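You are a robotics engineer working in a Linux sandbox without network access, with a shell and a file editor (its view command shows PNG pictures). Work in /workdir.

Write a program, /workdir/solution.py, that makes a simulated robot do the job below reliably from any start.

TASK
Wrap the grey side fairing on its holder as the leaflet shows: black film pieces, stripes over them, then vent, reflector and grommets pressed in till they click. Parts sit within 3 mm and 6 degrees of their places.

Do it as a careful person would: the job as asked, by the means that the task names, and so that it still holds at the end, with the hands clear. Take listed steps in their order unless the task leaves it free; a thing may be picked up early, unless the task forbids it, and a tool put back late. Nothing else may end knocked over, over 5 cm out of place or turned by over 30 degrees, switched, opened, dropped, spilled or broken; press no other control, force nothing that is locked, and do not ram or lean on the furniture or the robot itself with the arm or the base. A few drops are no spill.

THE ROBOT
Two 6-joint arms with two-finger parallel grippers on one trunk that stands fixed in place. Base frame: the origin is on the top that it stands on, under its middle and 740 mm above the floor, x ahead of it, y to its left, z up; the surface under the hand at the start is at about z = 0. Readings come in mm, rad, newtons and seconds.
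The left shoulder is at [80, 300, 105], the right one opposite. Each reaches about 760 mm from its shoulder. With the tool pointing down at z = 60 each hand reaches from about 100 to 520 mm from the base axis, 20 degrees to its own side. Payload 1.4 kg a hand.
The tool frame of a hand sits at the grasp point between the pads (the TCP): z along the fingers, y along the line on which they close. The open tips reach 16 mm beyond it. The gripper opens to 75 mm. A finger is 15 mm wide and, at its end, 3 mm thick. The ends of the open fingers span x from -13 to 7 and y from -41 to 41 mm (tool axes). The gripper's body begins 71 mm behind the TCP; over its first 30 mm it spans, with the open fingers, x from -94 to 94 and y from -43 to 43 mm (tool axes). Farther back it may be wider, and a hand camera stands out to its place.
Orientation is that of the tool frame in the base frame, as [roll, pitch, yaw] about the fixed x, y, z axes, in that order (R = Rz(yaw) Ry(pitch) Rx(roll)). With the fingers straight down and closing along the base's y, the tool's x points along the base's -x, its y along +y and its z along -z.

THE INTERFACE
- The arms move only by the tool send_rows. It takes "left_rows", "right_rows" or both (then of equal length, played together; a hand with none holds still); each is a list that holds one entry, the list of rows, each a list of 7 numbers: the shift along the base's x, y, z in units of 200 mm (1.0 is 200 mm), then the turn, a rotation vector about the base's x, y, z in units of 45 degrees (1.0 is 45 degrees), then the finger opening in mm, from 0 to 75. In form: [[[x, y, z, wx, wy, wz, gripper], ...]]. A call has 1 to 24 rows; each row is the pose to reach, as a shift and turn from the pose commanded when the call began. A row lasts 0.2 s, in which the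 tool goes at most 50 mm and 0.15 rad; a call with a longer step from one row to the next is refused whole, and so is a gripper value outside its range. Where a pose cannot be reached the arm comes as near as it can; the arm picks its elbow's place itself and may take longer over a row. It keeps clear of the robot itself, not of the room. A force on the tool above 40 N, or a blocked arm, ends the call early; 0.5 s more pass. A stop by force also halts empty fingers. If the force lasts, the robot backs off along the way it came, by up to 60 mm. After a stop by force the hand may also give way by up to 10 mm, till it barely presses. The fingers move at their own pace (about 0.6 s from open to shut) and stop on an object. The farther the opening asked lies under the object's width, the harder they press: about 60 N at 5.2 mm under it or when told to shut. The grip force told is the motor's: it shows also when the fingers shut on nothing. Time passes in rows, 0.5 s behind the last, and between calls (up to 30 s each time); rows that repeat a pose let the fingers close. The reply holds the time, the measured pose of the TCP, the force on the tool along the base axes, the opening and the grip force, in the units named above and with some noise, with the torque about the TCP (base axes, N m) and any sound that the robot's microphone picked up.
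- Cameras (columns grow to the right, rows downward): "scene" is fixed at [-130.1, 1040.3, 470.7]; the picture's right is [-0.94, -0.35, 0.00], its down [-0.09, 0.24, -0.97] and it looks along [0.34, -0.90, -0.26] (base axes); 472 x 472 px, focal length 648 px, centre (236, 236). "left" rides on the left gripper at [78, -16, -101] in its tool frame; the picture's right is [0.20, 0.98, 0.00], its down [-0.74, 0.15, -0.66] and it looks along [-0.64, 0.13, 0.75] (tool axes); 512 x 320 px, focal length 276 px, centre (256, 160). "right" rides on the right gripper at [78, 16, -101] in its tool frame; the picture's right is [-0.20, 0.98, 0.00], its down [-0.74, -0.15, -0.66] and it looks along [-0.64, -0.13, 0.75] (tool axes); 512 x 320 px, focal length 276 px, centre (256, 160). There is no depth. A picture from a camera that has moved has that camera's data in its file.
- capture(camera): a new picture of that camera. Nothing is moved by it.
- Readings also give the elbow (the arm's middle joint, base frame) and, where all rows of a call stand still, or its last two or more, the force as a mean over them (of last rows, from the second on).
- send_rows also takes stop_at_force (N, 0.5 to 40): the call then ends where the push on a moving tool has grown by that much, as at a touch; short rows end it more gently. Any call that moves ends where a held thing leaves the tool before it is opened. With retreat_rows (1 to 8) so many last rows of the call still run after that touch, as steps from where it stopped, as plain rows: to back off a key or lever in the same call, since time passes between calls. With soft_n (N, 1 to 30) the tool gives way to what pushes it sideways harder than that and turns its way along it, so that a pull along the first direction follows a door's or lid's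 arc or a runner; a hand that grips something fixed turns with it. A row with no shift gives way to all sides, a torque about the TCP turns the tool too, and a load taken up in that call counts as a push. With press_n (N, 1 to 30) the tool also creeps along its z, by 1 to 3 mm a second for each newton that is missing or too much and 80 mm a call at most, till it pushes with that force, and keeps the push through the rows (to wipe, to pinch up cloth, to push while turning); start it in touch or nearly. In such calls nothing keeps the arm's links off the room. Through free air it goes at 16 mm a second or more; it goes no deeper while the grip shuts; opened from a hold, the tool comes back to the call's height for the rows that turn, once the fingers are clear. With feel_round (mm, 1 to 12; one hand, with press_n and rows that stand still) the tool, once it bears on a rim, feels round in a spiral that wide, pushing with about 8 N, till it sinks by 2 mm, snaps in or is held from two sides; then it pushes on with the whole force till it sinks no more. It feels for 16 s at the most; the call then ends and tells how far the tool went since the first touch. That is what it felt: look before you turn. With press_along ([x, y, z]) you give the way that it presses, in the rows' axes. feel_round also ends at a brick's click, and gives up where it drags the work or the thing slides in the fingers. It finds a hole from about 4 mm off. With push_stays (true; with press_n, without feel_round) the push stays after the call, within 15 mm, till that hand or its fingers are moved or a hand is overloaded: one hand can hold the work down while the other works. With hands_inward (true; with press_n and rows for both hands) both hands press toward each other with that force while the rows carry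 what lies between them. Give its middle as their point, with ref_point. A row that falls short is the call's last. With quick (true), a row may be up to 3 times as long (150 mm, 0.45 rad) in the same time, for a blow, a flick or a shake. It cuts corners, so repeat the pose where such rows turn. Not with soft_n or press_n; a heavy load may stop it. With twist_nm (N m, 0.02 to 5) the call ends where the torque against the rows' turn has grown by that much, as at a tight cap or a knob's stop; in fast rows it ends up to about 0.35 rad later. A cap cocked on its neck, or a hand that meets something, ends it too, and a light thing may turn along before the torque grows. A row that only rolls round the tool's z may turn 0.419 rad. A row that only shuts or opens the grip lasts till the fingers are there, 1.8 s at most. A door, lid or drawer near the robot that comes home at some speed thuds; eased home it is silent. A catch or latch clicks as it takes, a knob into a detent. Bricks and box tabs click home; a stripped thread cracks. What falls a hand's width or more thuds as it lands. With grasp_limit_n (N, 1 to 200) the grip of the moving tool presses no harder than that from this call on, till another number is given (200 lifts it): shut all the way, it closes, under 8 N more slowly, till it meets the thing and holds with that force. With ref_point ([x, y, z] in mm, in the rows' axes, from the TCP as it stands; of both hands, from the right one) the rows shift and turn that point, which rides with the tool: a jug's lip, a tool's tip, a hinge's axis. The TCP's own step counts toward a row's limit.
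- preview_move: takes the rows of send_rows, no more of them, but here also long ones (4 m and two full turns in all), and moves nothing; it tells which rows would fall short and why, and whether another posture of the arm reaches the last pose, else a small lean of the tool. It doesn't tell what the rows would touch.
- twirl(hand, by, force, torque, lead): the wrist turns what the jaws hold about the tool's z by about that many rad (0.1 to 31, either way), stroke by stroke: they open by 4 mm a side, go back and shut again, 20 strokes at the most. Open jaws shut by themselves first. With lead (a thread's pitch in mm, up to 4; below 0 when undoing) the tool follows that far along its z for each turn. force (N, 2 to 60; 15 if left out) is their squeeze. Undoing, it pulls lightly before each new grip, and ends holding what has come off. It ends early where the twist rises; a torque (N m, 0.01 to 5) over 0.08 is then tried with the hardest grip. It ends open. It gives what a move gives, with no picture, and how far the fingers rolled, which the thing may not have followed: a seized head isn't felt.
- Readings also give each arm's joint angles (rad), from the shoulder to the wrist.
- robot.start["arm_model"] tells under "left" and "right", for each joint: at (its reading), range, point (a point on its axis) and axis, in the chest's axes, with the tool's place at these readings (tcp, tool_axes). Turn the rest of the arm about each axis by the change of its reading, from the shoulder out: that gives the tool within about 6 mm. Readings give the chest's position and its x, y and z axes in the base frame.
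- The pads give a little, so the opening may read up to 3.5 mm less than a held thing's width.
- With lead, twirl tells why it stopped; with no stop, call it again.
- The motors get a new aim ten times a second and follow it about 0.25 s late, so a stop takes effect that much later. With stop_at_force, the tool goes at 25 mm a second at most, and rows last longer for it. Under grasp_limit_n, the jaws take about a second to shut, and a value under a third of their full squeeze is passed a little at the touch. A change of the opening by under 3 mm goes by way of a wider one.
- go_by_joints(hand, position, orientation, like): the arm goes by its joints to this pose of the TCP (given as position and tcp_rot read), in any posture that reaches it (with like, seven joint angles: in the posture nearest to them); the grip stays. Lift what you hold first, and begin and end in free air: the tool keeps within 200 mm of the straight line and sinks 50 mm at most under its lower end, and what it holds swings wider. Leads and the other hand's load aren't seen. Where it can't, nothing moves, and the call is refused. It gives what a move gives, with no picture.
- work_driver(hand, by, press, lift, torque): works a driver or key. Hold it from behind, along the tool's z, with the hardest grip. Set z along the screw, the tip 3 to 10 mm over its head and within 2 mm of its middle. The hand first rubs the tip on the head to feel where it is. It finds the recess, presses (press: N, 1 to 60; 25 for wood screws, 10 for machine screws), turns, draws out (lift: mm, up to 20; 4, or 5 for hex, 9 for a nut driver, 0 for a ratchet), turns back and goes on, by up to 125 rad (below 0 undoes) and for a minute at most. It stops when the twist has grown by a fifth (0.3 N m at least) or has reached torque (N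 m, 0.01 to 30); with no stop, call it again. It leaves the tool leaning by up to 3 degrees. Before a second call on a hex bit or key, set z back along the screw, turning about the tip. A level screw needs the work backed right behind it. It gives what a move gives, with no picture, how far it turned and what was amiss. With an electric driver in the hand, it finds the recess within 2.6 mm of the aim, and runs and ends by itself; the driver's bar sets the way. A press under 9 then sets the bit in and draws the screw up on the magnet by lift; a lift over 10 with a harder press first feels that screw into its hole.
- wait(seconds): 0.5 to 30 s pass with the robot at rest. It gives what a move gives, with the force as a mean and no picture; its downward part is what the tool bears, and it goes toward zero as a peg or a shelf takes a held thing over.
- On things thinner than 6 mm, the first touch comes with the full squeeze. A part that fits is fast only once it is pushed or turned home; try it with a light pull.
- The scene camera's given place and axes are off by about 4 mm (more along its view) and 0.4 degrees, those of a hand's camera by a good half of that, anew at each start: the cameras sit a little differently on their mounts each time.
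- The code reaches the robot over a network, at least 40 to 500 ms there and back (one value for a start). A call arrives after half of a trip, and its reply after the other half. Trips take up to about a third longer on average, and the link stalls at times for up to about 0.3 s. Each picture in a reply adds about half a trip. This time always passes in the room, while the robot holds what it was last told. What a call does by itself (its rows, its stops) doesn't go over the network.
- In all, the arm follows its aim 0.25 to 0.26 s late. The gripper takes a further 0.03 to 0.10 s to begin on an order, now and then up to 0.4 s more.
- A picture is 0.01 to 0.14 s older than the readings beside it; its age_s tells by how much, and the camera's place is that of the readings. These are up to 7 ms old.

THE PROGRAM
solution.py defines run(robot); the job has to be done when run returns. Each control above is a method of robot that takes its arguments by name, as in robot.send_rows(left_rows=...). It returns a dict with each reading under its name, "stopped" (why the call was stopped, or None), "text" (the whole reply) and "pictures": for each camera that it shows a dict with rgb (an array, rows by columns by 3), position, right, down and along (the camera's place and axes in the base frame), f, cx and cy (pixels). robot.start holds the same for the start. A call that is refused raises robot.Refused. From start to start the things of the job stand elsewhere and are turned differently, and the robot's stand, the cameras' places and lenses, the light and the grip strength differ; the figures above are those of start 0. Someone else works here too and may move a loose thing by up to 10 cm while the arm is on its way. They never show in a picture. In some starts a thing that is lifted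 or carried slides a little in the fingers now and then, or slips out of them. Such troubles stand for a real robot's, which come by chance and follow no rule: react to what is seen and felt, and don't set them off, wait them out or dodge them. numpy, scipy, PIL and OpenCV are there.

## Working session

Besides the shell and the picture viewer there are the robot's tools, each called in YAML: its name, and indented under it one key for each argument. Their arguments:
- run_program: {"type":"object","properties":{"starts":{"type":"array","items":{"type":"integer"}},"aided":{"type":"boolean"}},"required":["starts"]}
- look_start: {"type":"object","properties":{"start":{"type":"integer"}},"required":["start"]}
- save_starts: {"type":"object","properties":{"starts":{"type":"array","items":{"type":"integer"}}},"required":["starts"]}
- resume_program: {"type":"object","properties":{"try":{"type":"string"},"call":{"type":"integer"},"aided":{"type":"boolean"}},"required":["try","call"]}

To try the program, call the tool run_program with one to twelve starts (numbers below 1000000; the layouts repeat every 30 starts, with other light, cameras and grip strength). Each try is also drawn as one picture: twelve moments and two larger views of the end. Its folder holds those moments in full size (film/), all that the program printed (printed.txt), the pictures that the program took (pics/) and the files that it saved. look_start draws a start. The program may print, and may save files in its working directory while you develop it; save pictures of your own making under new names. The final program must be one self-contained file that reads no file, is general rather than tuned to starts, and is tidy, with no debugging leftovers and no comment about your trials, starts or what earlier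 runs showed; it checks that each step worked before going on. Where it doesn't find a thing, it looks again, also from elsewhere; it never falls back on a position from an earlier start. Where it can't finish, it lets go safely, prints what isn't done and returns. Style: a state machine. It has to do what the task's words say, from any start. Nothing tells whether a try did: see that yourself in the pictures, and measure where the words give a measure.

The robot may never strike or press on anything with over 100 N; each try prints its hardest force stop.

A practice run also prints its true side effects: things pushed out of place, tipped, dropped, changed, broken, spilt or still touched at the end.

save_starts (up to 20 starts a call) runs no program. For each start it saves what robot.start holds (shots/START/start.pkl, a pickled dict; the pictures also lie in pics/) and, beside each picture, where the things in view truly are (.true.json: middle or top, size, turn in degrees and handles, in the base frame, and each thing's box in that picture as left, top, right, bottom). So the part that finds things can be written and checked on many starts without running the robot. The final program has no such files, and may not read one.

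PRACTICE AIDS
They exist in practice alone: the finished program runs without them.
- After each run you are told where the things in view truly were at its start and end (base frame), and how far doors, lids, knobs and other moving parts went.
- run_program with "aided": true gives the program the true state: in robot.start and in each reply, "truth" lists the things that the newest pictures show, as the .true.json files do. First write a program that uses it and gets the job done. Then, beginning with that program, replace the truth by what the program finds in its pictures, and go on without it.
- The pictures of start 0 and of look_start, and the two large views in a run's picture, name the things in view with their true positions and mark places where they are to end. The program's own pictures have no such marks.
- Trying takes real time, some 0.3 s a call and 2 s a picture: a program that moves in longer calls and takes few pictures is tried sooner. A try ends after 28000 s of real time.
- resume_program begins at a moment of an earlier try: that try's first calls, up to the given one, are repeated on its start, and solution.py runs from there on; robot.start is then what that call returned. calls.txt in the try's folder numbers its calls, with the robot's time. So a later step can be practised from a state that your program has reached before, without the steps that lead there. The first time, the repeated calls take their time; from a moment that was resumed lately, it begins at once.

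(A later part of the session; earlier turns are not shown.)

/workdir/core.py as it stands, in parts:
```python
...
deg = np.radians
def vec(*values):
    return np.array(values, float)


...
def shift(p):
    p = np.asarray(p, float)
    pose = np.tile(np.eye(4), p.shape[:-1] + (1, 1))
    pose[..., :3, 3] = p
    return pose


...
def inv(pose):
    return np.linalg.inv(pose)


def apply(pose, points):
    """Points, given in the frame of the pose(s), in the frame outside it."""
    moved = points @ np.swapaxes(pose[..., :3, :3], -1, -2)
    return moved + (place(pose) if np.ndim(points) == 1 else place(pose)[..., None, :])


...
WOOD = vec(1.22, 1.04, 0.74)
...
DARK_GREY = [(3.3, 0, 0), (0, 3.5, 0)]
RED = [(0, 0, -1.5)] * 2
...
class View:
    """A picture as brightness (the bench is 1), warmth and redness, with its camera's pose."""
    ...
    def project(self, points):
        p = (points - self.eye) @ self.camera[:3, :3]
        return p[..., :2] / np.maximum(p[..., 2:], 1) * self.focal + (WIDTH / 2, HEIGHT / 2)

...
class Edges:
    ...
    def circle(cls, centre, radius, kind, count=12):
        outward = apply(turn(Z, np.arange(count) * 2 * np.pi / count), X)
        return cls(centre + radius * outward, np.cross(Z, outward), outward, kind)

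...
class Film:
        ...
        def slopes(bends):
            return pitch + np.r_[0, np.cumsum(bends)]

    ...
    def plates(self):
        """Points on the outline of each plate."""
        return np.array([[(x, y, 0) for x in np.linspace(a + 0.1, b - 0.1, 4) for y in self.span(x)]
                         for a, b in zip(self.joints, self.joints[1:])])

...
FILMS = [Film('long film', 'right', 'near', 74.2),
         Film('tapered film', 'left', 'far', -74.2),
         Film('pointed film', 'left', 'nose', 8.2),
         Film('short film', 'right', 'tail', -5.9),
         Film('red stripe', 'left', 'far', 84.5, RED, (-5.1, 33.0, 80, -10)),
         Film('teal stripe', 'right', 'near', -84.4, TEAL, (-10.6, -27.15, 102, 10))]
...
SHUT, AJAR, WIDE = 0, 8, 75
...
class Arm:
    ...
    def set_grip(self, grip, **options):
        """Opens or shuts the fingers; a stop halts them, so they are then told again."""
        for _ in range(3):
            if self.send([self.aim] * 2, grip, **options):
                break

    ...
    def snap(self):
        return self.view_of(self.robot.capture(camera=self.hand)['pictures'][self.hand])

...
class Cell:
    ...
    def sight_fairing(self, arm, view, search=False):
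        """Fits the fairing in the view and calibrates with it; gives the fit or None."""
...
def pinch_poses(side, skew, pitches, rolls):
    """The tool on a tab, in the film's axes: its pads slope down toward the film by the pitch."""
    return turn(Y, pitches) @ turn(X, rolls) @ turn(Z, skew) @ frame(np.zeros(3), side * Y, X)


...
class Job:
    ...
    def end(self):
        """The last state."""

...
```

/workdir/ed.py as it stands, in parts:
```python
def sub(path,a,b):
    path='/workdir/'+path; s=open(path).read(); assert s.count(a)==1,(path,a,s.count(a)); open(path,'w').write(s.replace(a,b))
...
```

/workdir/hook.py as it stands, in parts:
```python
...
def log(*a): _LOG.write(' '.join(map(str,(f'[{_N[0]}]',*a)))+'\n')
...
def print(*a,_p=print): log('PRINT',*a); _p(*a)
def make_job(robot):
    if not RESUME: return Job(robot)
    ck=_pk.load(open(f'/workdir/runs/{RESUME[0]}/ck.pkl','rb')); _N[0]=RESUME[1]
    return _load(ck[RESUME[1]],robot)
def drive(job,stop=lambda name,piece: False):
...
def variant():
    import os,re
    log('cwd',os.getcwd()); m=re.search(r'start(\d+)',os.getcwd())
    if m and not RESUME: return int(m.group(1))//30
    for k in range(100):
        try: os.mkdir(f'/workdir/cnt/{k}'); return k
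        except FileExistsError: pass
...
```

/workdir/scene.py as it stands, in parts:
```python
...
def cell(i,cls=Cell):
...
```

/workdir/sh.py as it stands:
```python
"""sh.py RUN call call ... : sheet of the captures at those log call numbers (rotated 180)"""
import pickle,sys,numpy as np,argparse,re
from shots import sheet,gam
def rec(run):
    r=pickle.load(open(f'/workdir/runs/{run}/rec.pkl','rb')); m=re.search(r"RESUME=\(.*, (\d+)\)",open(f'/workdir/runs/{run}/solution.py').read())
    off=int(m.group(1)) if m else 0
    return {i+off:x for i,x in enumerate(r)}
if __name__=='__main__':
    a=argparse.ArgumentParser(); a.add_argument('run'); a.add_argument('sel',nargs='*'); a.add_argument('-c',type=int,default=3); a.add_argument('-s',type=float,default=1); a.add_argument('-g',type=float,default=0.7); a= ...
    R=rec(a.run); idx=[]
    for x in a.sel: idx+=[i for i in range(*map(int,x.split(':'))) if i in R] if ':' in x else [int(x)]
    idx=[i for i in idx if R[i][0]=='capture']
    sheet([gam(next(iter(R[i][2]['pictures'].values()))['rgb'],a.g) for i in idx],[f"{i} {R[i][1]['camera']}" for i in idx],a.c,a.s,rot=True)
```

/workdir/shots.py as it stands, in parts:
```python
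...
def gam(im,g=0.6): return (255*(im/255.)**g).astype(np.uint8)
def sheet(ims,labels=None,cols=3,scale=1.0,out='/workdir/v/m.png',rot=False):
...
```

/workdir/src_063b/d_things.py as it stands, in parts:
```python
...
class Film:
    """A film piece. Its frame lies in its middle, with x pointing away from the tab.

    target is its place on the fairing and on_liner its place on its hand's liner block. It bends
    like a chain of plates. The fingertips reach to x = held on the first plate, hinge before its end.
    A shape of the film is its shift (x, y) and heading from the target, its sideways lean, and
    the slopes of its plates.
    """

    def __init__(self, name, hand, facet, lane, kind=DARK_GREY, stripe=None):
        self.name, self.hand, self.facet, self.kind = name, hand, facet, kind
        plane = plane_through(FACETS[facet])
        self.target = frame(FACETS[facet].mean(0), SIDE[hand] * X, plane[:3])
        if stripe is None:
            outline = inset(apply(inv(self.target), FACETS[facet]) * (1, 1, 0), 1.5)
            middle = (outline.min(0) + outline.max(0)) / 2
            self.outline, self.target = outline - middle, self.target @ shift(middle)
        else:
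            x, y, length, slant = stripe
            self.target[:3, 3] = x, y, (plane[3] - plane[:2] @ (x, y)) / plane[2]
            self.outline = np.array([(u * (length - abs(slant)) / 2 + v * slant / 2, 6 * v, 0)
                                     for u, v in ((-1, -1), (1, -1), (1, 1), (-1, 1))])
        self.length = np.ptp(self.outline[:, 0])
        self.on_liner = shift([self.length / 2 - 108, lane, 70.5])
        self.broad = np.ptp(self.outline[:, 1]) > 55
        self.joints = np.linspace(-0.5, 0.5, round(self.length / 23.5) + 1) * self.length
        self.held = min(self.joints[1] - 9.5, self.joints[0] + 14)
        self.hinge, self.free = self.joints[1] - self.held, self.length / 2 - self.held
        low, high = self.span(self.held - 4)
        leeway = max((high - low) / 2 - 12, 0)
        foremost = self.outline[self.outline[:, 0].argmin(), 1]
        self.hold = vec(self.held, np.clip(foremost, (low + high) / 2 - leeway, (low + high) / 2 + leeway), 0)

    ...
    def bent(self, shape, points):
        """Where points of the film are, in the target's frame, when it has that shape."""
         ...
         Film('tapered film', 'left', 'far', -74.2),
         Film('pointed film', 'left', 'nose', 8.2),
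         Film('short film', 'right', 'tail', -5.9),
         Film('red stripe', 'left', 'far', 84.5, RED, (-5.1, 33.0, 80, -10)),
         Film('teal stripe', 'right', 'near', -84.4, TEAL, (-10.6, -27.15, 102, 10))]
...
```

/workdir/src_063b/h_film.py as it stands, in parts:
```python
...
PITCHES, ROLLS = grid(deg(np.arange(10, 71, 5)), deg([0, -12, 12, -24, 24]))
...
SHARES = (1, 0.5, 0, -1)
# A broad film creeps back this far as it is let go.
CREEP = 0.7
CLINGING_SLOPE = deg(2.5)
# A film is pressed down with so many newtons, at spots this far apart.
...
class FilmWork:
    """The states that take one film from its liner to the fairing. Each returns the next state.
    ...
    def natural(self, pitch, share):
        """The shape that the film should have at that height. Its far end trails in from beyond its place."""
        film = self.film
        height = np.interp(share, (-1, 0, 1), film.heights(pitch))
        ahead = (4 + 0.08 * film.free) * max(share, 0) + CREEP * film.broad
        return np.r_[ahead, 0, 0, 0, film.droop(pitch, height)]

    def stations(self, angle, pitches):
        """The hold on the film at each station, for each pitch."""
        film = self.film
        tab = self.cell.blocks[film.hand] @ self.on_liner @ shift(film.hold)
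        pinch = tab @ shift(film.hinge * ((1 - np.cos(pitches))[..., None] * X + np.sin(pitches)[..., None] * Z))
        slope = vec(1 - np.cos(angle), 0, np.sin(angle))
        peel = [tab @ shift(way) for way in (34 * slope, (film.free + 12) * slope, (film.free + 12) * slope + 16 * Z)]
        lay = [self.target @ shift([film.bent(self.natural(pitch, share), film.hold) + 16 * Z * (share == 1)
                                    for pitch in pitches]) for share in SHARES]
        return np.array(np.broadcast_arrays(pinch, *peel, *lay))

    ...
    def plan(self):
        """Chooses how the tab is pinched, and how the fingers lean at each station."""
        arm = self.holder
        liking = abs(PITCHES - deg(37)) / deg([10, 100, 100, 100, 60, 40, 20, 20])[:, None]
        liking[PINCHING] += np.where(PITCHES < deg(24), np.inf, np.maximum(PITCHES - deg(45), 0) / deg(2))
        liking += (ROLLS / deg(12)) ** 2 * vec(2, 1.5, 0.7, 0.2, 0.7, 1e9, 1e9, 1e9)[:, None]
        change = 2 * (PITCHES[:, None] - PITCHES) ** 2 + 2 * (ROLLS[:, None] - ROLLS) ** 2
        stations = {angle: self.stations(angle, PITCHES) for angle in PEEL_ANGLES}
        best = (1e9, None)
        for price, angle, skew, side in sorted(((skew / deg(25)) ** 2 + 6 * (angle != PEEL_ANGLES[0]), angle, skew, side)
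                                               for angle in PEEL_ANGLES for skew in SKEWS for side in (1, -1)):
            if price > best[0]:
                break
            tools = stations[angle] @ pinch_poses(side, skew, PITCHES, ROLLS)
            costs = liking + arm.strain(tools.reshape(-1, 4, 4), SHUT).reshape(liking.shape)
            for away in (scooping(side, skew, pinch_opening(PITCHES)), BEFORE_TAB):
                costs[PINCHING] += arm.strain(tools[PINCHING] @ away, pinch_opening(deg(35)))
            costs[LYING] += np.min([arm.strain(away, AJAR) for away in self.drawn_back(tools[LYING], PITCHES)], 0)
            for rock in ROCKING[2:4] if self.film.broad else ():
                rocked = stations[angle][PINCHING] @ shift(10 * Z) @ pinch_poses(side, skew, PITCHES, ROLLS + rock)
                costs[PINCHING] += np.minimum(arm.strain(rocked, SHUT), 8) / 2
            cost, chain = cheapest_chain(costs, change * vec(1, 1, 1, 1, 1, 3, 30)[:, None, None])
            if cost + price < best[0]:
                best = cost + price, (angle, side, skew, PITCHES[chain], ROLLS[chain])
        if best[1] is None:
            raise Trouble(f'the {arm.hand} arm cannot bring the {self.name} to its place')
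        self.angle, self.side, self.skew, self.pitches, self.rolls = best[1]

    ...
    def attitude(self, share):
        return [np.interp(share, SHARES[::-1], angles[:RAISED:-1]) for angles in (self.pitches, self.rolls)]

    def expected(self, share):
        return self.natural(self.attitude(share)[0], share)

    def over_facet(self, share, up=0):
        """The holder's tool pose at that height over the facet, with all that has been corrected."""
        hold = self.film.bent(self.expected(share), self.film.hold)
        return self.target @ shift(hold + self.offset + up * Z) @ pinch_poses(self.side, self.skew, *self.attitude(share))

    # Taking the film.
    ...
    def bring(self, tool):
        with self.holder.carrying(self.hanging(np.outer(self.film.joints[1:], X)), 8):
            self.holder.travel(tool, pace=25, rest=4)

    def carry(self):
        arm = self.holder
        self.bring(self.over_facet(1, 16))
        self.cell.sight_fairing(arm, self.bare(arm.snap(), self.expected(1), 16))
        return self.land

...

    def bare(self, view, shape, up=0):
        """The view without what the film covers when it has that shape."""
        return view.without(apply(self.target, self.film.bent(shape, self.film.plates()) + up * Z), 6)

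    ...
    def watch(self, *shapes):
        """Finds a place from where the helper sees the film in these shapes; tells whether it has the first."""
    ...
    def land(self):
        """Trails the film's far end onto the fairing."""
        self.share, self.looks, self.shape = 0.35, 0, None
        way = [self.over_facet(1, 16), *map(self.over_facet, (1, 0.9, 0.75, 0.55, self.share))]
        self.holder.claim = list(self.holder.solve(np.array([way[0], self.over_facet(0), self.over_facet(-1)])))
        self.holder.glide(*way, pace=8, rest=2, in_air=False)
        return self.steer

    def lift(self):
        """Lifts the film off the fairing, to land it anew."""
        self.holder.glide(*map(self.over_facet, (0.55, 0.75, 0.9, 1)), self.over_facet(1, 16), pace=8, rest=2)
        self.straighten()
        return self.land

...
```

```bash
cd /workdir && cat ck.py | head -30; cat > t_kink.py <<'E'
import sys,pickle,numpy as np,cv2
from core import *
from sh import rec
from shots import sheet,gam
import ck
job=ck.job('063_start1047',273); w=job.queue[0]; mount=w.holder.mount; print(w.name)
def outline(f,held,y,slopes):
    # film frame with plate 1 in the plane z=0, origin at the hold; slopes relative to plate 1
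    P=[]
    for k,pl in enumerate(f.plates()):
        lo=pl[::2]; hi=pl[1::2]; pts=np.vstack([lo,hi[::-1]])
        o=vec(f.joints[0]-held,0,0)
        for j in range(k): o=o+(f.joints[1]-f.joints[0])*vec(np.cos(slopes[j]),0,-np.sin(slopes[j]))
        d=pts[:,0]-f.joints[k]
        P.append(o+np.c_[d*np.cos(slopes[k]),pts[:,1]-y,-d*np.sin(slopes[k])])
    return P
ims=[];names=[]
f=FILMS[3]
for run,call,held,y,side,skew,tilt in (('064_start27',36,-19.7,17,1,-15,0),('064_start27',48,-19.7,17,1,-15,9),('064_start27',63,-19.7,17,1,-15,72),('064_start87',36,-24.2,19,1,-15,0),('064_start87',48,-24.2,19,1,-15,15),('064_start89',63,-24.2,19,1,-30,66)):
    R=rec(run)
    while R[call][0]!='capture': call+=1
    pic=R[call][2]['pictures']['right']
    v=View(pic['rgb'].astype(np.float32),WOOD*120,pic['f'],mount)
    S=5; im=cv2.resize(np.ascontiguousarray(gam(pic['rgb'],0.5)),None,fx=S,fy=S,interpolation=cv2.INTER_CUBIC)
    k=deg(tilt-35)
    for P in outline(f,held,y,[0,k,k+deg(3*(tilt>0))]):
        px=v.project(apply(inv(pinch_poses(side,deg(skew),0,0)),P))*S
        cv2.polylines(im,[px.round().astype(np.int32)],True,(255,0,0),1)
    c=(v.project(vec(0,0,0))*S).astype(int); cv2.circle(im,tuple(map(int,c)),4,(0,255,0),1)
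    im=im[max(c[1]-330,0):c[1]+230,c[0]-280:c[0]+280][::-1,::-1]
    ims.append(np.ascontiguousarray(im)); names.append(f'{run}:{call}')
sheet(ims,names,3,1)
E
python3 t_kink.py
```

```text
"""load(RUN) -> (namespace, {call: job loader}, rec)"""
import pickle,io,runpy,os,sys,numpy as np,core
from sh import rec
class FR:
    class Refused(Exception): pass
def job(run,call):
    ck=pickle.load(open(f'/workdir/runs/{run}/ck.pkl','rb')); call=max(k for k in ck if k<=call)
    class U(pickle.Unpickler):
        def persistent_load(s,p): return FR() if p=='robot' else FR.Refused if p[0]=='refused' else core.FILMS[p[1]] if p[0]=='film' else core.PARTS[p[1]] if p[0]=='part' else getattr(core,p[1])
    J=U(io.BytesIO(ck[call])).load()
    if not hasattr(J,'work'): J.work=J.queue[0] if J.queue else None
    return J
def view(J,R,call):
    """the view of that capture, with the arms as they stood"""
    for a in J.cell.arms.values():
        a.take_in(R[max(k for k in R if k<call and R[k][0]!='capture')][2])
    h=R[call][1]['camera']; pic=R[call][2]['pictures'][h]
    v=J.cell.arms[h].view_of(pic); v.rgb=pic['rgb']; return v
short film
```

View /workdir/v/m.png

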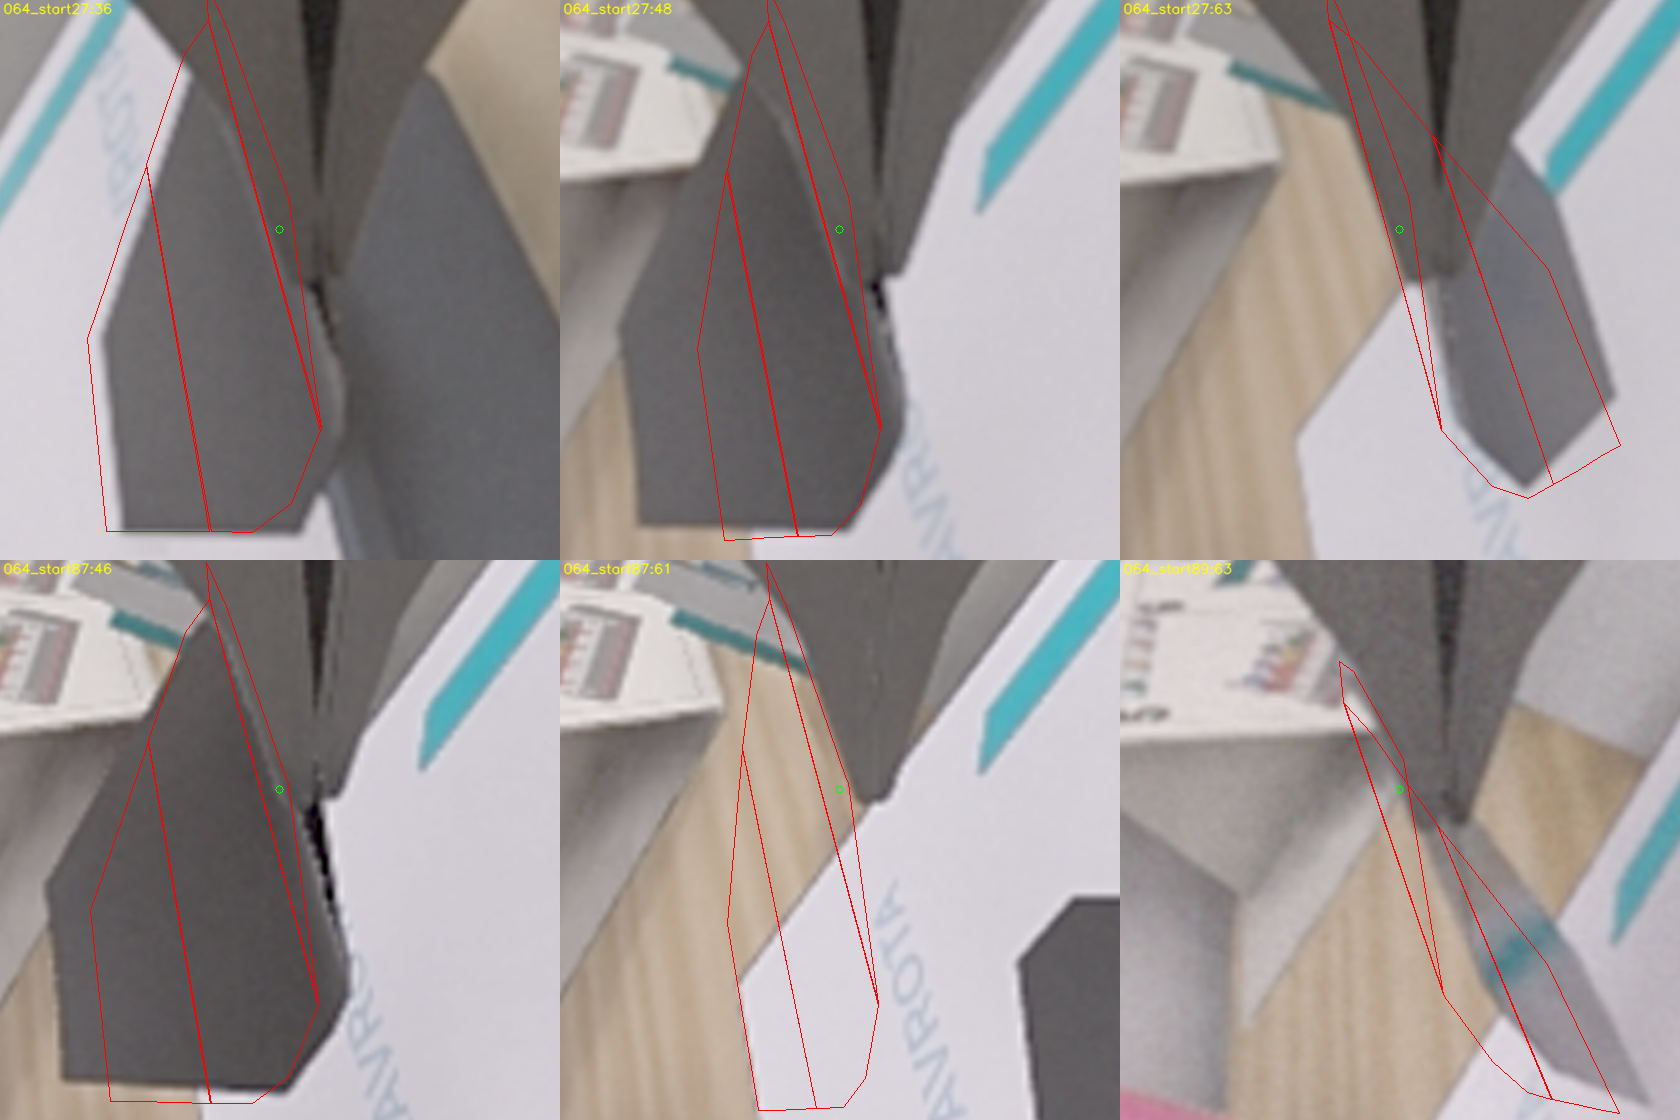

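```bash
cd /workdir && cat ed.py && python3 - <<'E'
from ed import sub
h='src/h_film.py'; d='src/d_things.py'
sub(d,"""    target is its place on the fairing and on_liner its place on its hand's liner block. It bends
    like a chain of plates. The fingertips reach to x = held on the first plate, hinge before its end.
""","""    target is its place on the fairing and on_liner its place on its hand's liner block. It bends
    like a chain of plates. The fingertips reach to x = held on the first plate, hinge before its end.
    It comes in to land from run_in, and creeps back by creep as it is pinned and let go.
""")
sub(d,"def __init__(self, name, hand, facet, lane, kind=DARK_GREY, stripe=None):\n        self.name, self.hand, self.facet, self.kind = name, hand, facet, kind",
 "def __init__(self, name, hand, facet, lane, kind=DARK_GREY, stripe=None, creep=0.0, run_in=(0, 0, 16)):\n        self.name, self.hand, self.facet, self.kind = name, hand, facet, kind\n        self.creep, self.run_in = creep, vec(*run_in)")
sub(d,"""Film('pointed film', 'left', 'nose', 8.2),
         Film('short film', 'right', 'tail', -5.9),
         Film('red stripe', 'left', 'far', 84.5, RED, (-5.1, 33.0, 80, -10)),""","""Film('pointed film', 'left', 'nose', 8.2, creep=0.3),
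         Film('short film', 'right', 'tail', -5.9, creep=1.6, run_in=(34, 0, 20)),
         Film('red stripe', 'left', 'far', 84.5, RED, (-5.1, 33.0, 80, -10), creep=0.5),""")
sub(h,"""# A broad film creeps back this far as it is let go.
CREEP = 0.7
""","")
sub(h,"CREEP * film.broad","film.creep")
sub(h,"film.hold) + 16 * Z * (share == 1)\n","film.hold) + film.run_in * (share == 1)\n")
sub(h,"""    def over_facet(self, share, up=0):
        \"\"\"The holder's tool pose at that height over the facet, with all that has been corrected.\"\"\"
        hold = self.film.bent(self.expected(share), self.film.hold)
        return self.target @ shift(hold + self.offset + up * Z) @ pinch_poses(self.side, self.skew, *self.attitude(share))
""","""    def over_facet(self, share, away=0):
        \"\"\"The holder's tool pose at that height over the facet, with all that has been corrected.\"\"\"
        hold = self.film.bent(self.expected(share), self.film.hold) + self.offset + away
        return self.target @ shift(hold) @ pinch_poses(self.side, self.skew, *self.attitude(share))

    @property
    def aloft(self):
        \"\"\"The holder's tool pose from which the film comes in to land.\"\"\"
        return self.over_facet(1, self.film.run_in)
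""")
sub(h,"self.bring(self.over_facet(1, 16))\n        self.cell.sight_fairing(arm, self.bare(arm.snap(), self.expected(1), 16))","self.bring(self.aloft)\n        self.cell.sight_fairing(arm, self.bare(arm.snap(), self.expected(1), self.film.run_in))")
sub(h,"def bare(self, view, shape, up=0):","def bare(self, view, shape, away=0):")
sub(h,"self.film.plates()) + up * Z), 6)","self.film.plates()) + away), 6)")
sub(h,"way = [self.over_facet(1, 16), *map","way = [self.aloft, *map")
sub(h,"(0.55, 0.75, 0.9, 1)), self.over_facet(1, 16), pace=8","(0.55, 0.75, 0.9, 1)), self.aloft, pace=8")
sub(h,"liking = abs(PITCHES - deg(37)) / deg([10, 100, 100, 100, 60, 40, 20, 20])[:, None]","liking = abs(PITCHES - deg(LIKED)[:, None]) / deg([10, 100, 100, 100, 60, 40, 20, 20])[:, None]")
sub(h,"CLINGING_SLOPE = ","LIKED = [37] * 8\nCLINGING_SLOPE = ")
E
cat > x_short.py <<'E'
LIMITS[:]=[8,300]
def tilt(arm):
    return [t.get('tilt',t.get('tilt_deg',0)) for t in arm.reply.get('truth') or [] if 'short' in t['name'] and 'film' in t['name']]
def _force(s):
    arm=s.holder
    for k in range(1 if s.looks or s.shape is not None or getattr(s,'once',0) else 2):
        arm.set_grip(3); arm.set_grip(SHUT); log('RES straighten',tilt(arm))
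        if tilt(arm) and tilt(arm)[0]>64: break
    s.once=1
watch(FilmWork,'measure',lambda r,s,v,e: log('RES tilt',tilt(s.holder)))
watch(FilmWork,'carry',lambda r,s: log('RES carried',tilt(s.holder)))
@dev
def run(robot):
    global SPACING
    job=make_job(robot); v=variant()%2
    SPACING=24
    if v: FilmWork.straighten=lambda s: log('RES peeled',tilt(s.holder)); LIKED[4:]=[60]*4
    else: FilmWork.straighten=_force; LIKED[4]=20
    job.queue[1:]=[job.queue[4]]
    drive(job)
E
python3 build.py dev x_short.py && python3 smoke.py
```

```text
def sub(path,a,b):
    path='/workdir/'+path; s=open(path).read(); assert s.count(a)==1,(path,a,s.count(a)); open(path,'w').write(s.replace(a,b))
def cut(path,a,b,new):
    path='/workdir/'+path; s=open(path).read(); assert s.count(a)==1,(path,a,s.count(a)); i=s.index(a); j=s.index(b,i) if b else len(s); open(path,'w').write(s[:i]+new+s[j:])
smoke ok after 13 calls
```

run_program:
  starts: [9,39,27,57,29,59,2,32,13,43]
  aided: true

```text
start 9: the program ran to its end; ended at 215 s after 117 calls; force stops 0; side effects: none; picture: runs/066_start9/film.png
truly, at the start (base frame, mm): long black film piece middle [429.0, -144.0, 70.0], turned 176.0 degrees; teal vinyl stripe middle [386.0, -298.0, 70.0], turned 176.0 degrees; tapered black film piece middle [403.0, 302.0, 70.0], turned 32.0 degrees; pointed black film piece middle [331.0, 358.0, 70.0], turned 32.0 degrees; short black film piece middle [371.0, -221.0, 70.0], turned 176.0 degrees; black vent grille middle [540.0, 67.0, 10.0], turned 95.0 degrees; orange reflector middle [427.0, 137.0, 10.0], turned 176.0 degrees; rubber grommet middle [534.0, -70.0, 9.0], turned 76.0 degrees; rubber grommet middle [425.0, 20.0, 9.0], turned -143.0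 degrees; rubber grommet middle [315.0, -187.0, 9.0], turned -143.0 degrees; liner block middle [392.0, 385.0, 35.0], turned -58.0 degrees; liner block middle [448.0, -218.0, 35.0], turned -94.0 degrees; stepped side panel middle [394.0, -420.0, 64.0], turned -90.0 degrees; stepped side panel middle [394.0, -465.0, 64.0], turned -90.0 degrees; slotted rack middle [385.0, -465.0, 9.0], turned -90.0 degrees; teal header sign middle [385.0, -510.0, 40.0], turned 0.0 degrees
truly, at the end (base frame, mm): long black film piece middle [429.0, -144.0, 70.0], turned 176.0 degrees; teal vinyl stripe middle [386.0, -298.0, 70.0], turned 176.0 degrees; tapered black film piece middle [403.0, 302.0, 70.0], turned 32.0 degrees; red vinyl stripe middle [290.0, 421.0, 70.0], turned 32.0 degrees; pointed black film piece middle [331.0, 358.0, 70.0], turned 32.0 degrees; short black film piece middle [325.0, -22.0, 32.0], turned -89.0 degrees; black vent grille middle [540.0, 67.0, 10.0], turned 95.0 degrees; orange reflector middle [427.0, 137.0, 10.0], turned 176.0 degrees; rubber grommet middle [534.0, -70.0, 9.0], turned 76.0 degrees; rubber grommet middle [425.0, 20.0, 9.0], turned -143.0 degrees; rubber grommet middle [315.0, -187.0, 9.0], turned -143.0 degrees; stepped side panel middle [394.0, -420.0, 64.0], turned -90.0 degrees; liner block middle [392.0, 385.0, 35.0], turned -58.0 degrees; stepped side panel middle [394.0, -465.0, 64.0], turned -90.0 degrees; teal header sign middle [385.0, -510.0, 40.0], turned 0.0 degrees; slotted rack middle [385.0, -465.0, 9.0], turned -90.0 degrees
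Amiss: the short film lies 7.8 mm and 1 degrees off its place

start 39: the program ran to its end; ended at 206 s after 111 calls; force stops 0; side effects: none; picture: runs/066_start39/film.png
truly, at the start (base frame, mm): long black film piece middle [429.0, -144.0, 70.0], turned 176.0 degrees; teal vinyl stripe middle [386.0, -298.0, 70.0], turned 176.0 degrees; tapered black film piece middle [403.0, 302.0, 70.0], turned 32.0 degrees; red vinyl stripe middle [290.0, 421.0, 70.0], turned 32.0 degrees; pointed black film piece middle [331.0, 358.0, 70.0], turned 32.0 degrees; short black film piece middle [371.0, -221.0, 70.0], turned 176.0 degrees; black vent grille middle [540.0, 67.0, 10.0], turned 95.0 degrees; orange reflector middle [427.0, 137.0, 10.0], turned 176.0 degrees; rubber grommet middle [534.0, -70.0, 9.0], turned 76.0 degrees; rubber grommet middle [425.0, 20.0, 9.0], turned -143.0 degrees; liner block middle [392.0, 385.0, 35.0], turned -58.0 degrees; liner block middle [448.0, -218.0, 35.0], turned -94.0 degrees; stepped side panel middle [394.0, -420.0, 64.0], turned -90.0 degrees; stepped side panel middle [394.0, -465.0, 64.0], turned -90.0 degrees; slotted rack middle [385.0, -465.0, 9.0], turned -90.0 degrees; teal header sign middle [385.0, -510.0, 40.0], turned 0.0 degrees
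truly, at the end (base frame, mm): long black film piece middle [429.0, -144.0, 70.0], turned 176.0 degrees; teal vinyl stripe middle [385.0, -298.0, 70.0], turned 176.0 degrees; tapered black film piece middle [403.0, 302.0, 70.0], turned 32.0 degrees; red vinyl stripe middle [290.0, 421.0, 70.0], turned 32.0 degrees; pointed black film piece middle [331.0, 358.0, 70.0], turned 32.0 degrees; short black film piece middle [322.0, -15.0, 34.0], turned -92.0 degrees; black vent grille middle [540.0, 67.0, 10.0], turned 95.0 degrees; orange reflector middle [427.0, 137.0, 10.0], turned 176.0 degrees; rubber grommet middle [534.0, -70.0, 9.0], turned 76.0 degrees; rubber grommet middle [425.0, 20.0, 9.0], turned -143.0 degrees; rubber grommet middle [315.0, -187.0, 9.0], turned -143.0 degrees; stepped side panel middle [394.0, -420.0, 64.0], turned -90.0 degrees; liner block middle [392.0, 385.0, 35.0], turned -58.0 degrees; stepped side panel middle [394.0, -465.0, 64.0], turned -90.0 degrees; teal header sign middle [385.0, -510.0, 40.0], turned 0.0 degrees; slotted rack middle [385.0, -465.0, 9.0], turned -90.0 degrees
The fairing is wrapped and fitted.

start 27: the program ran to its end; ended at 219 s after 117 calls; force stops 0; side effects: none; picture: runs/066_start27/film.png
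truly, at the start (base frame, mm): long black film piece middle [445.0, -277.0, 70.0], turned 173.0 degrees; teal vinyl stripe middle [394.0, -429.0, 70.0], turned 173.0 degrees; tapered black film piece middle [383.0, 245.0, 70.0], turned 4.0 degrees; red vinyl stripe middle [334.0, 404.0, 70.0], turned 4.0 degrees; pointed black film piece middle [338.0, 327.0, 70.0], turned 4.0 degrees; short black film piece middle [384.0, -352.0, 70.0], turned 173.0 degrees; black vent grille middle [282.0, 165.0, 10.0], turned -47.0 degrees; rubber grommet middle [306.0, -434.0, 9.0], turned -167.0 degrees; rubber grommet middle [236.0, -359.0, 13.0], turned 56.0 degrees; liner block middle [408.0, 325.0, 35.0], turned -86.0 degrees; stepped side panel middle [394.0, -520.0, 64.0], turned -90.0 degrees; slotted rack middle [385.0, -565.0, 9.0], turned -90.0 degrees; stepped side panel middle [394.0, -565.0, 64.0], turned -90.0 degrees; orange felt squeegee middle [259.0, -330.0, 5.0], turned -124.0 degrees; teal header sign middle [385.0, -610.0, 40.0], turned 0.0 degrees; liner block middle [460.0, -353.0, 35.0], turned -97.0 degrees
truly, at the end (base frame, mm): long black film piece middle [443.0, -277.0, 71.0], turned 173.0 degrees; teal vinyl stripe middle [392.0, -429.0, 70.0], turned 173.0 degrees; tapered black film piece middle [383.0, 245.0, 70.0], turned 4.0 degrees; red vinyl stripe middle [334.0, 404.0, 70.0], turned 4.0 degrees; pointed black film piece middle [338.0, 327.0, 70.0], turned 4.0 degrees; short black film piece middle [324.0, -111.0, 35.0], turned -90.0 degrees; black vent grille middle [282.0, 165.0, 10.0], turned -47.0 degrees; orange reflector middle [434.0, -30.0, 10.0], turned 138.0 degrees; rubber grommet middle [306.0, -434.0, 9.0], turned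 -167.0 degrees; rubber grommet middle [236.0, -359.0, 13.0], turned 56.0 degrees; liner block middle [408.0, 325.0, 35.0], turned -86.0 degrees; orange felt squeegee middle [259.0, -330.0, 5.0], turned -124.0 degrees; liner block middle [458.0, -353.0, 35.0], turned -97.0 degrees; stepped side panel middle [394.0, -520.0, 64.0], turned -90.0 degrees; stepped side panel middle [394.0, -565.0, 64.0], turned -90.0 degrees; slotted rack middle [385.0, -565.0, 9.0], turned -90.0 degrees
Amiss: the short film lies 4.4 mm and 0 degrees off its place

start 57: the program ran to its end; ended at 212 s after 110 calls; force stops 0; side effects: none; picture: runs/066_start57/film.png
truly, at the start (base frame, mm): long black film piece middle [445.0, -277.0, 70.0], turned 173.0 degrees; teal vinyl stripe middle [394.0, -429.0, 70.0], turned 173.0 degrees; tapered black film piece middle [383.0, 245.0, 70.0], turned 4.0 degrees; red vinyl stripe middle [334.0, 404.0, 70.0], turned 4.0 degrees; pointed black film piece middle [338.0, 327.0, 70.0], turned 4.0 degrees; short black film piece middle [384.0, -352.0, 70.0], turned 173.0 degrees; black vent grille middle [282.0, 165.0, 10.0], turned -47.0 degrees; rubber grommet middle [306.0, -434.0, 9.0], turned -167.0 degrees; rubber grommet middle [236.0, -359.0, 13.0], turned 56.0 degrees; liner block middle [408.0, 325.0, 35.0], turned -86.0 degrees; stepped side panel middle [394.0, -520.0, 64.0], turned -90.0 degrees; slotted rack middle [385.0, -565.0, 9.0], turned -90.0 degrees; stepped side panel middle [394.0, -565.0, 64.0], turned -90.0 degrees; orange felt squeegee middle [259.0, -330.0, 5.0], turned -124.0 degrees; teal header sign middle [385.0, -610.0, 40.0], turned 0.0 degrees; liner block middle [460.0, -353.0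, 35.0], turned -97.0 degrees
truly, at the end (base frame, mm): long black film piece middle [444.0, -277.0, 70.0], turned 173.0 degrees; teal vinyl stripe middle [393.0, -429.0, 70.0], turned 173.0 degrees; tapered black film piece middle [383.0, 245.0, 70.0], turned 4.0 degrees; red vinyl stripe middle [334.0, 404.0, 70.0], turned 4.0 degrees; pointed black film piece middle [338.0, 327.0, 70.0], turned 4.0 degrees; short black film piece middle [321.0, -113.0, 34.0], turned -90.0 degrees; black vent grille middle [282.0, 165.0, 10.0], turned -47.0 degrees; orange reflector middle [434.0, -30.0, 10.0], turned 138.0 degrees; rubber grommet middle [306.0, -434.0, 9.0], turned -167.0 degrees; rubber grommet middle [236.0, -359.0, 13.0], turned 56.0 degrees; liner block middle [408.0, 325.0, 35.0], turned -86.0 degrees; orange felt squeegee middle [259.0, -330.0, 5.0], turned -124.0 degrees; liner block middle [459.0, -353.0, 35.0], turned -97.0 degrees; stepped side panel middle [394.0, -520.0, 64.0], turned -90.0 degrees; stepped side panel middle [394.0, -565.0, 64.0], turned -90.0 degrees; slotted rack middle [385.0, -565.0, 9.0], turned -90.0 degrees
The fairing is wrapped and fitted.

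start 29: the program ran to its end; ended at 200 s after 113 calls; force stops 0; side effects: none; picture: runs/066_start29/film.png
truly, at the start (base frame, mm): long black film piece middle [411.0, -358.0, 70.0], turned -169.0 degrees; teal vinyl stripe middle [410.0, -518.0, 70.0], turned -169.0 degrees; tapered black film piece middle [438.0, 98.0, 70.0], turned 6.0 degrees; red vinyl stripe middle [384.0, 255.0, 70.0], turned 6.0 degrees; pointed black film piece middle [391.0, 179.0, 70.0], turned 6.0 degrees; short black film piece middle [374.0, -446.0, 70.0], turned -169.0 degrees; black vent grille middle [212.0, 135.0, 10.0], turned 22.0 degrees; orange reflector middle [315.0, -386.0, 10.0], turned 59.0 degrees; rubber grommet middle [536.0, -190.0, 9.0], turned 109.0 degrees; rubber grommet middle [200.0, -385.0, 9.0], turned 105.0 degrees; rubber grommet middle [531.0, -86.0, 9.0], turned 64.0 degrees; liner block middle [461.0, 178.0, 35.0], turned -84.0 degrees; orange felt squeegee middle [156.0, -390.0, 5.0], turned -82.0 degrees; stepped side panel middle [394.0, -620.0, 64.0], turned -90.0 degrees; liner block middle [450.0, -425.0, 35.0], turned -79.0 degrees; slotted rack middle [385.0, -665.0, 9.0], turned -90.0 degrees
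truly, at the end (base frame, mm): long black film piece middle [411.0, -357.0, 70.0], turned -170.0 degrees; teal vinyl stripe middle [408.0, -517.0, 70.0], turned -170.0 degrees; tapered black film piece middle [438.0, 98.0, 70.0], turned 6.0 degrees; red vinyl stripe middle [384.0, 255.0, 70.0], turned 6.0 degrees; pointed black film piece middle [391.0, 179.0, 70.0], turned 6.0 degrees; short black film piece middle [318.0, -212.0, 35.0], turned -90.0 degrees; black vent grille middle [212.0, 135.0, 10.0], turned 22.0 degrees; orange reflector middle [315.0, -386.0, 10.0], turned 59.0 degrees; rubber grommet middle [536.0, -190.0, 9.0], turned 109.0 degrees; rubber grommet middle [200.0, -385.0, 9.0], turned 105.0 degrees; rubber grommet middle [531.0, -86.0, 9.0], turned 64.0 degrees; liner block middle [450.0, -424.0, 35.0], turned -80.0 degrees; orange felt squeegee middle [156.0, -390.0, 5.0], turned -82.0 degrees; cross screwdriver middle [300.0, 578.0, 15.0], turned 0.0 degrees; liner block middle [461.0, 178.0, 35.0], turned -84.0 degrees; stepped side panel middle [394.0, -620.0, 64.0], turned -90.0 degrees
Amiss: the short film lies 4.4 mm and 0 degrees off its place

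start 59: the program ran to its end; ended at 202 s after 112 calls; force stops 0; side effects: none; picture: runs/066_start59/film.png
truly, at the start (base frame, mm): long black film piece middle [411.0, -358.0, 70.0], turned -169.0 degrees; teal vinyl stripe middle [410.0, -518.0, 70.0], turned -169.0 degrees; tapered black film piece middle [438.0, 98.0, 70.0], turned 6.0 degrees; red vinyl stripe middle [384.0, 255.0, 70.0], turned 6.0 degrees; pointed black film piece middle [391.0, 179.0, 70.0], turned 6.0 degrees; short black film piece middle [374.0, -446.0, 70.0], turned -169.0 degrees; black vent grille middle [212.0, 135.0, 10.0], turned 22.0 degrees; orange reflector middle [315.0, -386.0, 10.0], turned 59.0 degrees; rubber grommet middle [536.0, -190.0, 9.0], turned 109.0 degrees; rubber grommet middle [200.0, -385.0, 9.0], turned 105.0 degrees; rubber grommet middle [531.0, -86.0, 9.0], turned 64.0 degrees; liner block middle [461.0, 178.0, 35.0], turned -84.0 degrees; orange felt squeegee middle [156.0, -390.0, 5.0], turned -82.0 degrees; stepped side panel middle [394.0, -620.0, 64.0], turned -90.0 degrees; liner block middle [450.0, -425.0, 35.0], turned -79.0 degrees; slotted rack middle [385.0, -665.0, 9.0], turned -90.0 degrees
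truly, at the end (base frame, mm): long black film piece middle [411.0, -357.0, 70.0], turned -170.0 degrees; teal vinyl stripe middle [408.0, -517.0, 70.0], turned -170.0 degrees; tapered black film piece middle [438.0, 98.0, 70.0], turned 6.0 degrees; short black film piece middle [320.0, -213.0, 34.0], turned -90.0 degrees; black vent grille middle [212.0, 135.0, 10.0], turned 22.0 degrees; orange reflector middle [315.0, -386.0, 10.0], turned 59.0 degrees; rubber grommet middle [536.0, -190.0, 9.0], turned 109.0 degrees; rubber grommet middle [200.0, -385.0, 9.0], turned 105.0 degrees; rubber grommet middle [531.0, -86.0, 9.0], turned 64.0 degrees; liner block middle [450.0, -424.0, 35.0], turned -80.0 degrees; orange felt squeegee middle [156.0, -390.0, 5.0], turned -82.0 degrees; cross screwdriver middle [300.0, 578.0, 15.0], turned 0.0 degrees; liner block middle [461.0, 178.0, 35.0], turned -84.0 degrees; stepped side panel middle [394.0, -620.0, 64.0], turned -90.0 degrees; grey side fairing middle [317.0, -140.0, 27.0], turned -90.0 degrees; stepped side panel middle [394.0, -665.0, 64.0], turned -90.0 degrees
Amiss: the short film lies 3.0 mm and 0 degrees off its place

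start 2: the program ran to its end; ended at 214 s after 118 calls; force stops 0; side effects: none; picture: runs/066_start2/film.png
truly, at the start (base frame, mm): long black film piece middle [422.0, -303.0, 70.0], turned -175.0 degrees; teal vinyl stripe middle [404.0, -462.0, 70.0], turned -175.0 degrees; tapered black film piece middle [398.0, 190.0, 70.0], turned -6.0 degrees; red vinyl stripe middle [376.0, 351.0, 70.0], turned -6.0 degrees; pointed black film piece middle [369.0, 273.0, 70.0], turned -6.0 degrees; short black film piece middle [375.0, -387.0, 70.0], turned -175.0 degrees; black vent grille middle [538.0, 74.0, 10.0], turned -102.0 degrees; orange reflector middle [259.0, 201.0, 10.0], turned 34.0 degrees; rubber grommet middle [526.0, -210.0, 9.0], turned -131.0 degrees; rubber grommet middle [391.0, -213.0, 9.0], turned 34.0 degrees; rubber grommet middle [300.0, -295.0, 9.0], turned -106.0 degrees; liner block middle [435.0, 260.0, 35.0], turned -96.0 degrees; liner block middle [454.0, -374.0, 35.0], turned -85.0 degrees; orange felt squeegee middle [253.0, -298.0, 5.0], turned -106.0 degrees; stepped side panel middle [394.0, -520.0, 64.0], turned -90.0 degrees; grey side fairing middle [318.0, -41.0, 27.0], turned -90.0 degrees
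truly, at the end (base frame, mm): long black film piece middle [422.0, -302.0, 70.0], turned -176.0 degrees; teal vinyl stripe middle [402.0, -461.0, 70.0], turned -176.0 degrees; tapered black film piece middle [398.0, 190.0, 70.0], turned -6.0 degrees; red vinyl stripe middle [376.0, 351.0, 70.0], turned -6.0 degrees; pointed black film piece middle [369.0, 273.0, 70.0], turned -6.0 degrees; short black film piece middle [324.0, -114.0, 34.0], turned -90.0 degrees; black vent grille middle [538.0, 74.0, 10.0], turned -102.0 degrees; orange reflector middle [259.0, 201.0, 10.0], turned 34.0 degrees; rubber grommet middle [526.0, -210.0, 9.0], turned -131.0 degrees; rubber grommet middle [391.0, -213.0, 9.0], turned 34.0 degrees; rubber grommet middle [300.0, -295.0, 9.0], turned -106.0 degrees; liner block middle [453.0, -373.0, 35.0], turned -86.0 degrees; orange felt squeegee middle [253.0, -298.0, 5.0], turned -106.0 degrees; liner block middle [435.0, 260.0, 35.0], turned -96.0 degrees; stepped side panel middle [394.0, -520.0, 64.0], turned -90.0 degrees; stepped side panel middle [394.0, -565.0, 64.0], turned -90.0 degrees
The fairing is wrapped and fitted.

start 32: the program ran to its end; ended at 280 s after 147 calls; force stops 0; side effects: none; picture: runs/066_start32/film.png
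truly, at the start (base frame, mm): long black film piece middle [422.0, -303.0, 70.0], turned -175.0 degrees; teal vinyl stripe middle [404.0, -462.0, 70.0], turned -175.0 degrees; tapered black film piece middle [398.0, 190.0, 70.0], turned -6.0 degrees; red vinyl stripe middle [376.0, 351.0, 70.0], turned -6.0 degrees; pointed black film piece middle [369.0, 273.0, 70.0], turned -6.0 degrees; short black film piece middle [375.0, -387.0, 70.0], turned -175.0 degrees; black vent grille middle [538.0, 74.0, 10.0], turned -102.0 degrees; orange reflector middle [259.0, 201.0, 10.0], turned 34.0 degrees; rubber grommet middle [526.0, -210.0, 9.0], turned -131.0 degrees; rubber grommet middle [391.0, -213.0, 9.0], turned 34.0 degrees; rubber grommet middle [300.0, -295.0, 9.0], turned -106.0 degrees; liner block middle [435.0, 260.0, 35.0], turned -96.0 degrees; liner block middle [454.0, -374.0, 35.0], turned -85.0 degrees; orange felt squeegee middle [253.0, -298.0, 5.0], turned -106.0 degrees; stepped side panel middle [394.0, -520.0, 64.0], turned -90.0 degrees; stepped side panel middle [394.0, -565.0, 64.0], turned -90.0 degrees
truly, at the end (base frame, mm): long black film piece middle [421.0, -303.0, 70.0], turned -175.0 degrees; teal vinyl stripe middle [404.0, -463.0, 70.0], turned -175.0 degrees; tapered black film piece middle [398.0, 190.0, 70.0], turned -6.0 degrees; pointed black film piece middle [369.0, 273.0, 70.0], turned -6.0 degrees; short black film piece middle [325.0, -114.0, 34.0], turned -91.0 degrees; black vent grille middle [538.0, 74.0, 10.0], turned -102.0 degrees; orange reflector middle [259.0, 201.0, 10.0], turned 34.0 degrees; rubber grommet middle [526.0, -210.0, 9.0], turned -131.0 degrees; rubber grommet middle [391.0, -213.0,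 9.0], turned 34.0 degrees; rubber grommet middle [300.0, -295.0, 9.0], turned -106.0 degrees; liner block middle [453.0, -374.0, 35.0], turned -85.0 degrees; stepped side panel middle [394.0, -520.0, 64.0], turned -90.0 degrees; orange felt squeegee middle [253.0, -298.0, 5.0], turned -106.0 degrees; liner block middle [435.0, 260.0, 35.0], turned -96.0 degrees; stepped side panel middle [394.0, -565.0, 64.0], turned -90.0 degrees; slotted rack middle [385.0, -565.0, 9.0], turned -90.0 degrees
Trouble: the short film is not to be seen on the fairing
Trouble: the short film is not to be seen on the fairing
The fairing is wrapped and fitted.

start 13: the program ran to its end; ended at 183 s after 101 calls; force stops 0; side effects: wp tail is still touched; picture: runs/066_start13/film.png
truly, at the start (base frame, mm): long black film piece middle [407.0, -217.0, 70.0], turned 177.0 degrees; teal vinyl stripe middle [366.0, -372.0, 70.0], turned 177.0 degrees; tapered black film piece middle [400.0, 248.0, 70.0], turned 4.0 degrees; red vinyl stripe middle [352.0, 406.0, 70.0], turned 4.0 degrees; pointed black film piece middle [356.0, 330.0, 70.0], turned 4.0 degrees; short black film piece middle [350.0, -295.0, 70.0], turned 177.0 degrees; black vent grille middle [149.0, 255.0, 10.0], turned 45.0 degrees; orange reflector middle [535.0, 70.0, 10.0], turned -136.0 degrees; rubber grommet middle [248.0, 195.0, 9.0], turned 51.0 degrees; rubber grommet middle [430.0, 86.0, 9.0], turned 29.0 degrees; rubber grommet middle [522.0, -113.0, 9.0], turned 31.0 degrees; liner block middle [426.0, 327.0, 35.0], turned -86.0 degrees; liner block middle [427.0, -291.0, 35.0], turned -93.0 degrees; orange felt squeegee middle [262.0, -289.0, 5.0], turned -61.0 degrees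; stepped side panel middle [394.0, -470.0, 64.0], turned -90.0 degrees; stepped side panel middle [394.0, -515.0, 64.0], turned -90.0 degrees
truly, at the end (base frame, mm): long black film piece middle [406.0, -216.0, 70.0], turned 176.0 degrees; teal vinyl stripe middle [364.0, -371.0, 70.0], turned 176.0 degrees; tapered black film piece middle [400.0, 248.0, 70.0], turned 4.0 degrees; red vinyl stripe middle [352.0, 406.0, 70.0], turned 4.0 degrees; pointed black film piece middle [356.0, 330.0, 70.0], turned 4.0 degrees; short black film piece middle [344.0, -374.0, 179.0], turned 2.0 degrees; black vent grille middle [149.0, 255.0, 10.0], turned 45.0 degrees; orange reflector middle [535.0, 70.0, 10.0], turned -136.0 degrees; rubber grommet middle [248.0, 195.0, 9.0], turned 51.0 degrees; rubber grommet middle [430.0, 86.0, 9.0], turned 29.0 degrees; rubber grommet middle [522.0, -113.0, 9.0], turned 31.0 degrees; stepped side panel middle [394.0, -470.0, 64.0], turned -90.0 degrees; liner block middle [426.0, -291.0, 35.0], turned -94.0 degrees; liner block middle [426.0, 327.0, 35.0], turned -86.0 degrees; stepped side panel middle [394.0, -515.0, 64.0], turned -90.0 degrees; orange felt squeegee middle [262.0, -289.0, 5.0], turned -61.0 degrees
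Trouble: the left arm cannot reach the short film
Trouble: the left arm cannot reach the short film
Trouble: the left arm cannot reach the short film
Trouble: the left arm cannot reach the short film
Trouble: the left arm cannot reach the short film
Amiss: the short film is not done

start 43: the program ran to its end; ended at 215 s after 110 calls; force stops 0; side effects: none; picture: runs/066_start43/film.png
truly, at the start (base frame, mm): long black film piece middle [407.0, -217.0, 70.0], turned 177.0 degrees; teal vinyl stripe middle [366.0, -372.0, 70.0], turned 177.0 degrees; tapered black film piece middle [400.0, 248.0, 70.0], turned 4.0 degrees; red vinyl stripe middle [352.0, 406.0, 70.0], turned 4.0 degrees; pointed black film piece middle [356.0, 330.0, 70.0], turned 4.0 degrees; short black film piece middle [350.0, -295.0, 70.0], turned 177.0 degrees; black vent grille middle [149.0, 255.0, 10.0], turned 45.0 degrees; orange reflector middle [535.0, 70.0, 10.0], turned -136.0 degrees; rubber grommet middle [248.0, 195.0, 9.0], turned 51.0 degrees; rubber grommet middle [430.0, 86.0, 9.0], turned 29.0 degrees; rubber grommet middle [522.0, -113.0, 9.0], turned 31.0 degrees; liner block middle [426.0, 327.0, 35.0], turned -86.0 degrees; liner block middle [427.0, -291.0, 35.0], turned -93.0 degrees; orange felt squeegee middle [262.0, -289.0, 5.0], turned -61.0 degrees; stepped side panel middle [394.0, -470.0, 64.0], turned -90.0 degrees; stepped side panel middle [394.0, -515.0, 64.0], turned -90.0 degrees
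truly, at the end (base frame, mm): long black film piece middle [407.0, -217.0, 70.0], turned 177.0 degrees; teal vinyl stripe middle [366.0, -372.0, 70.0], turned 177.0 degrees; tapered black film piece middle [400.0, 248.0, 70.0], turned 4.0 degrees; red vinyl stripe middle [352.0, 406.0, 70.0], turned 4.0 degrees; pointed black film piece middle [356.0, 330.0, 70.0], turned 4.0 degrees; short black film piece middle [320.0, -64.0, 34.0], turned -91.0 degrees; black vent grille middle [149.0, 255.0, 10.0], turned 45.0 degrees; orange reflector middle [535.0, 70.0, 10.0], turned -136.0 degrees; rubber grommet middle [248.0, 195.0, 9.0], turned 51.0 degrees; rubber grommet middle [430.0, 86.0, 9.0], turned 29.0 degrees; rubber grommet middle [522.0, -113.0, 9.0], turned 31.0 degrees; stepped side panel middle [394.0, -470.0, 64.0], turned -90.0 degrees; liner block middle [427.0, -291.0, 35.0], turned -93.0 degrees; liner block middle [426.0, 327.0, 35.0], turned -86.0 degrees; stepped side panel middle [394.0, -515.0, 64.0], turned -90.0 degrees; orange felt squeegee middle [262.0, -289.0, 5.0], turned -61.0 degrees
The fairing is wrapped and fitted.
```

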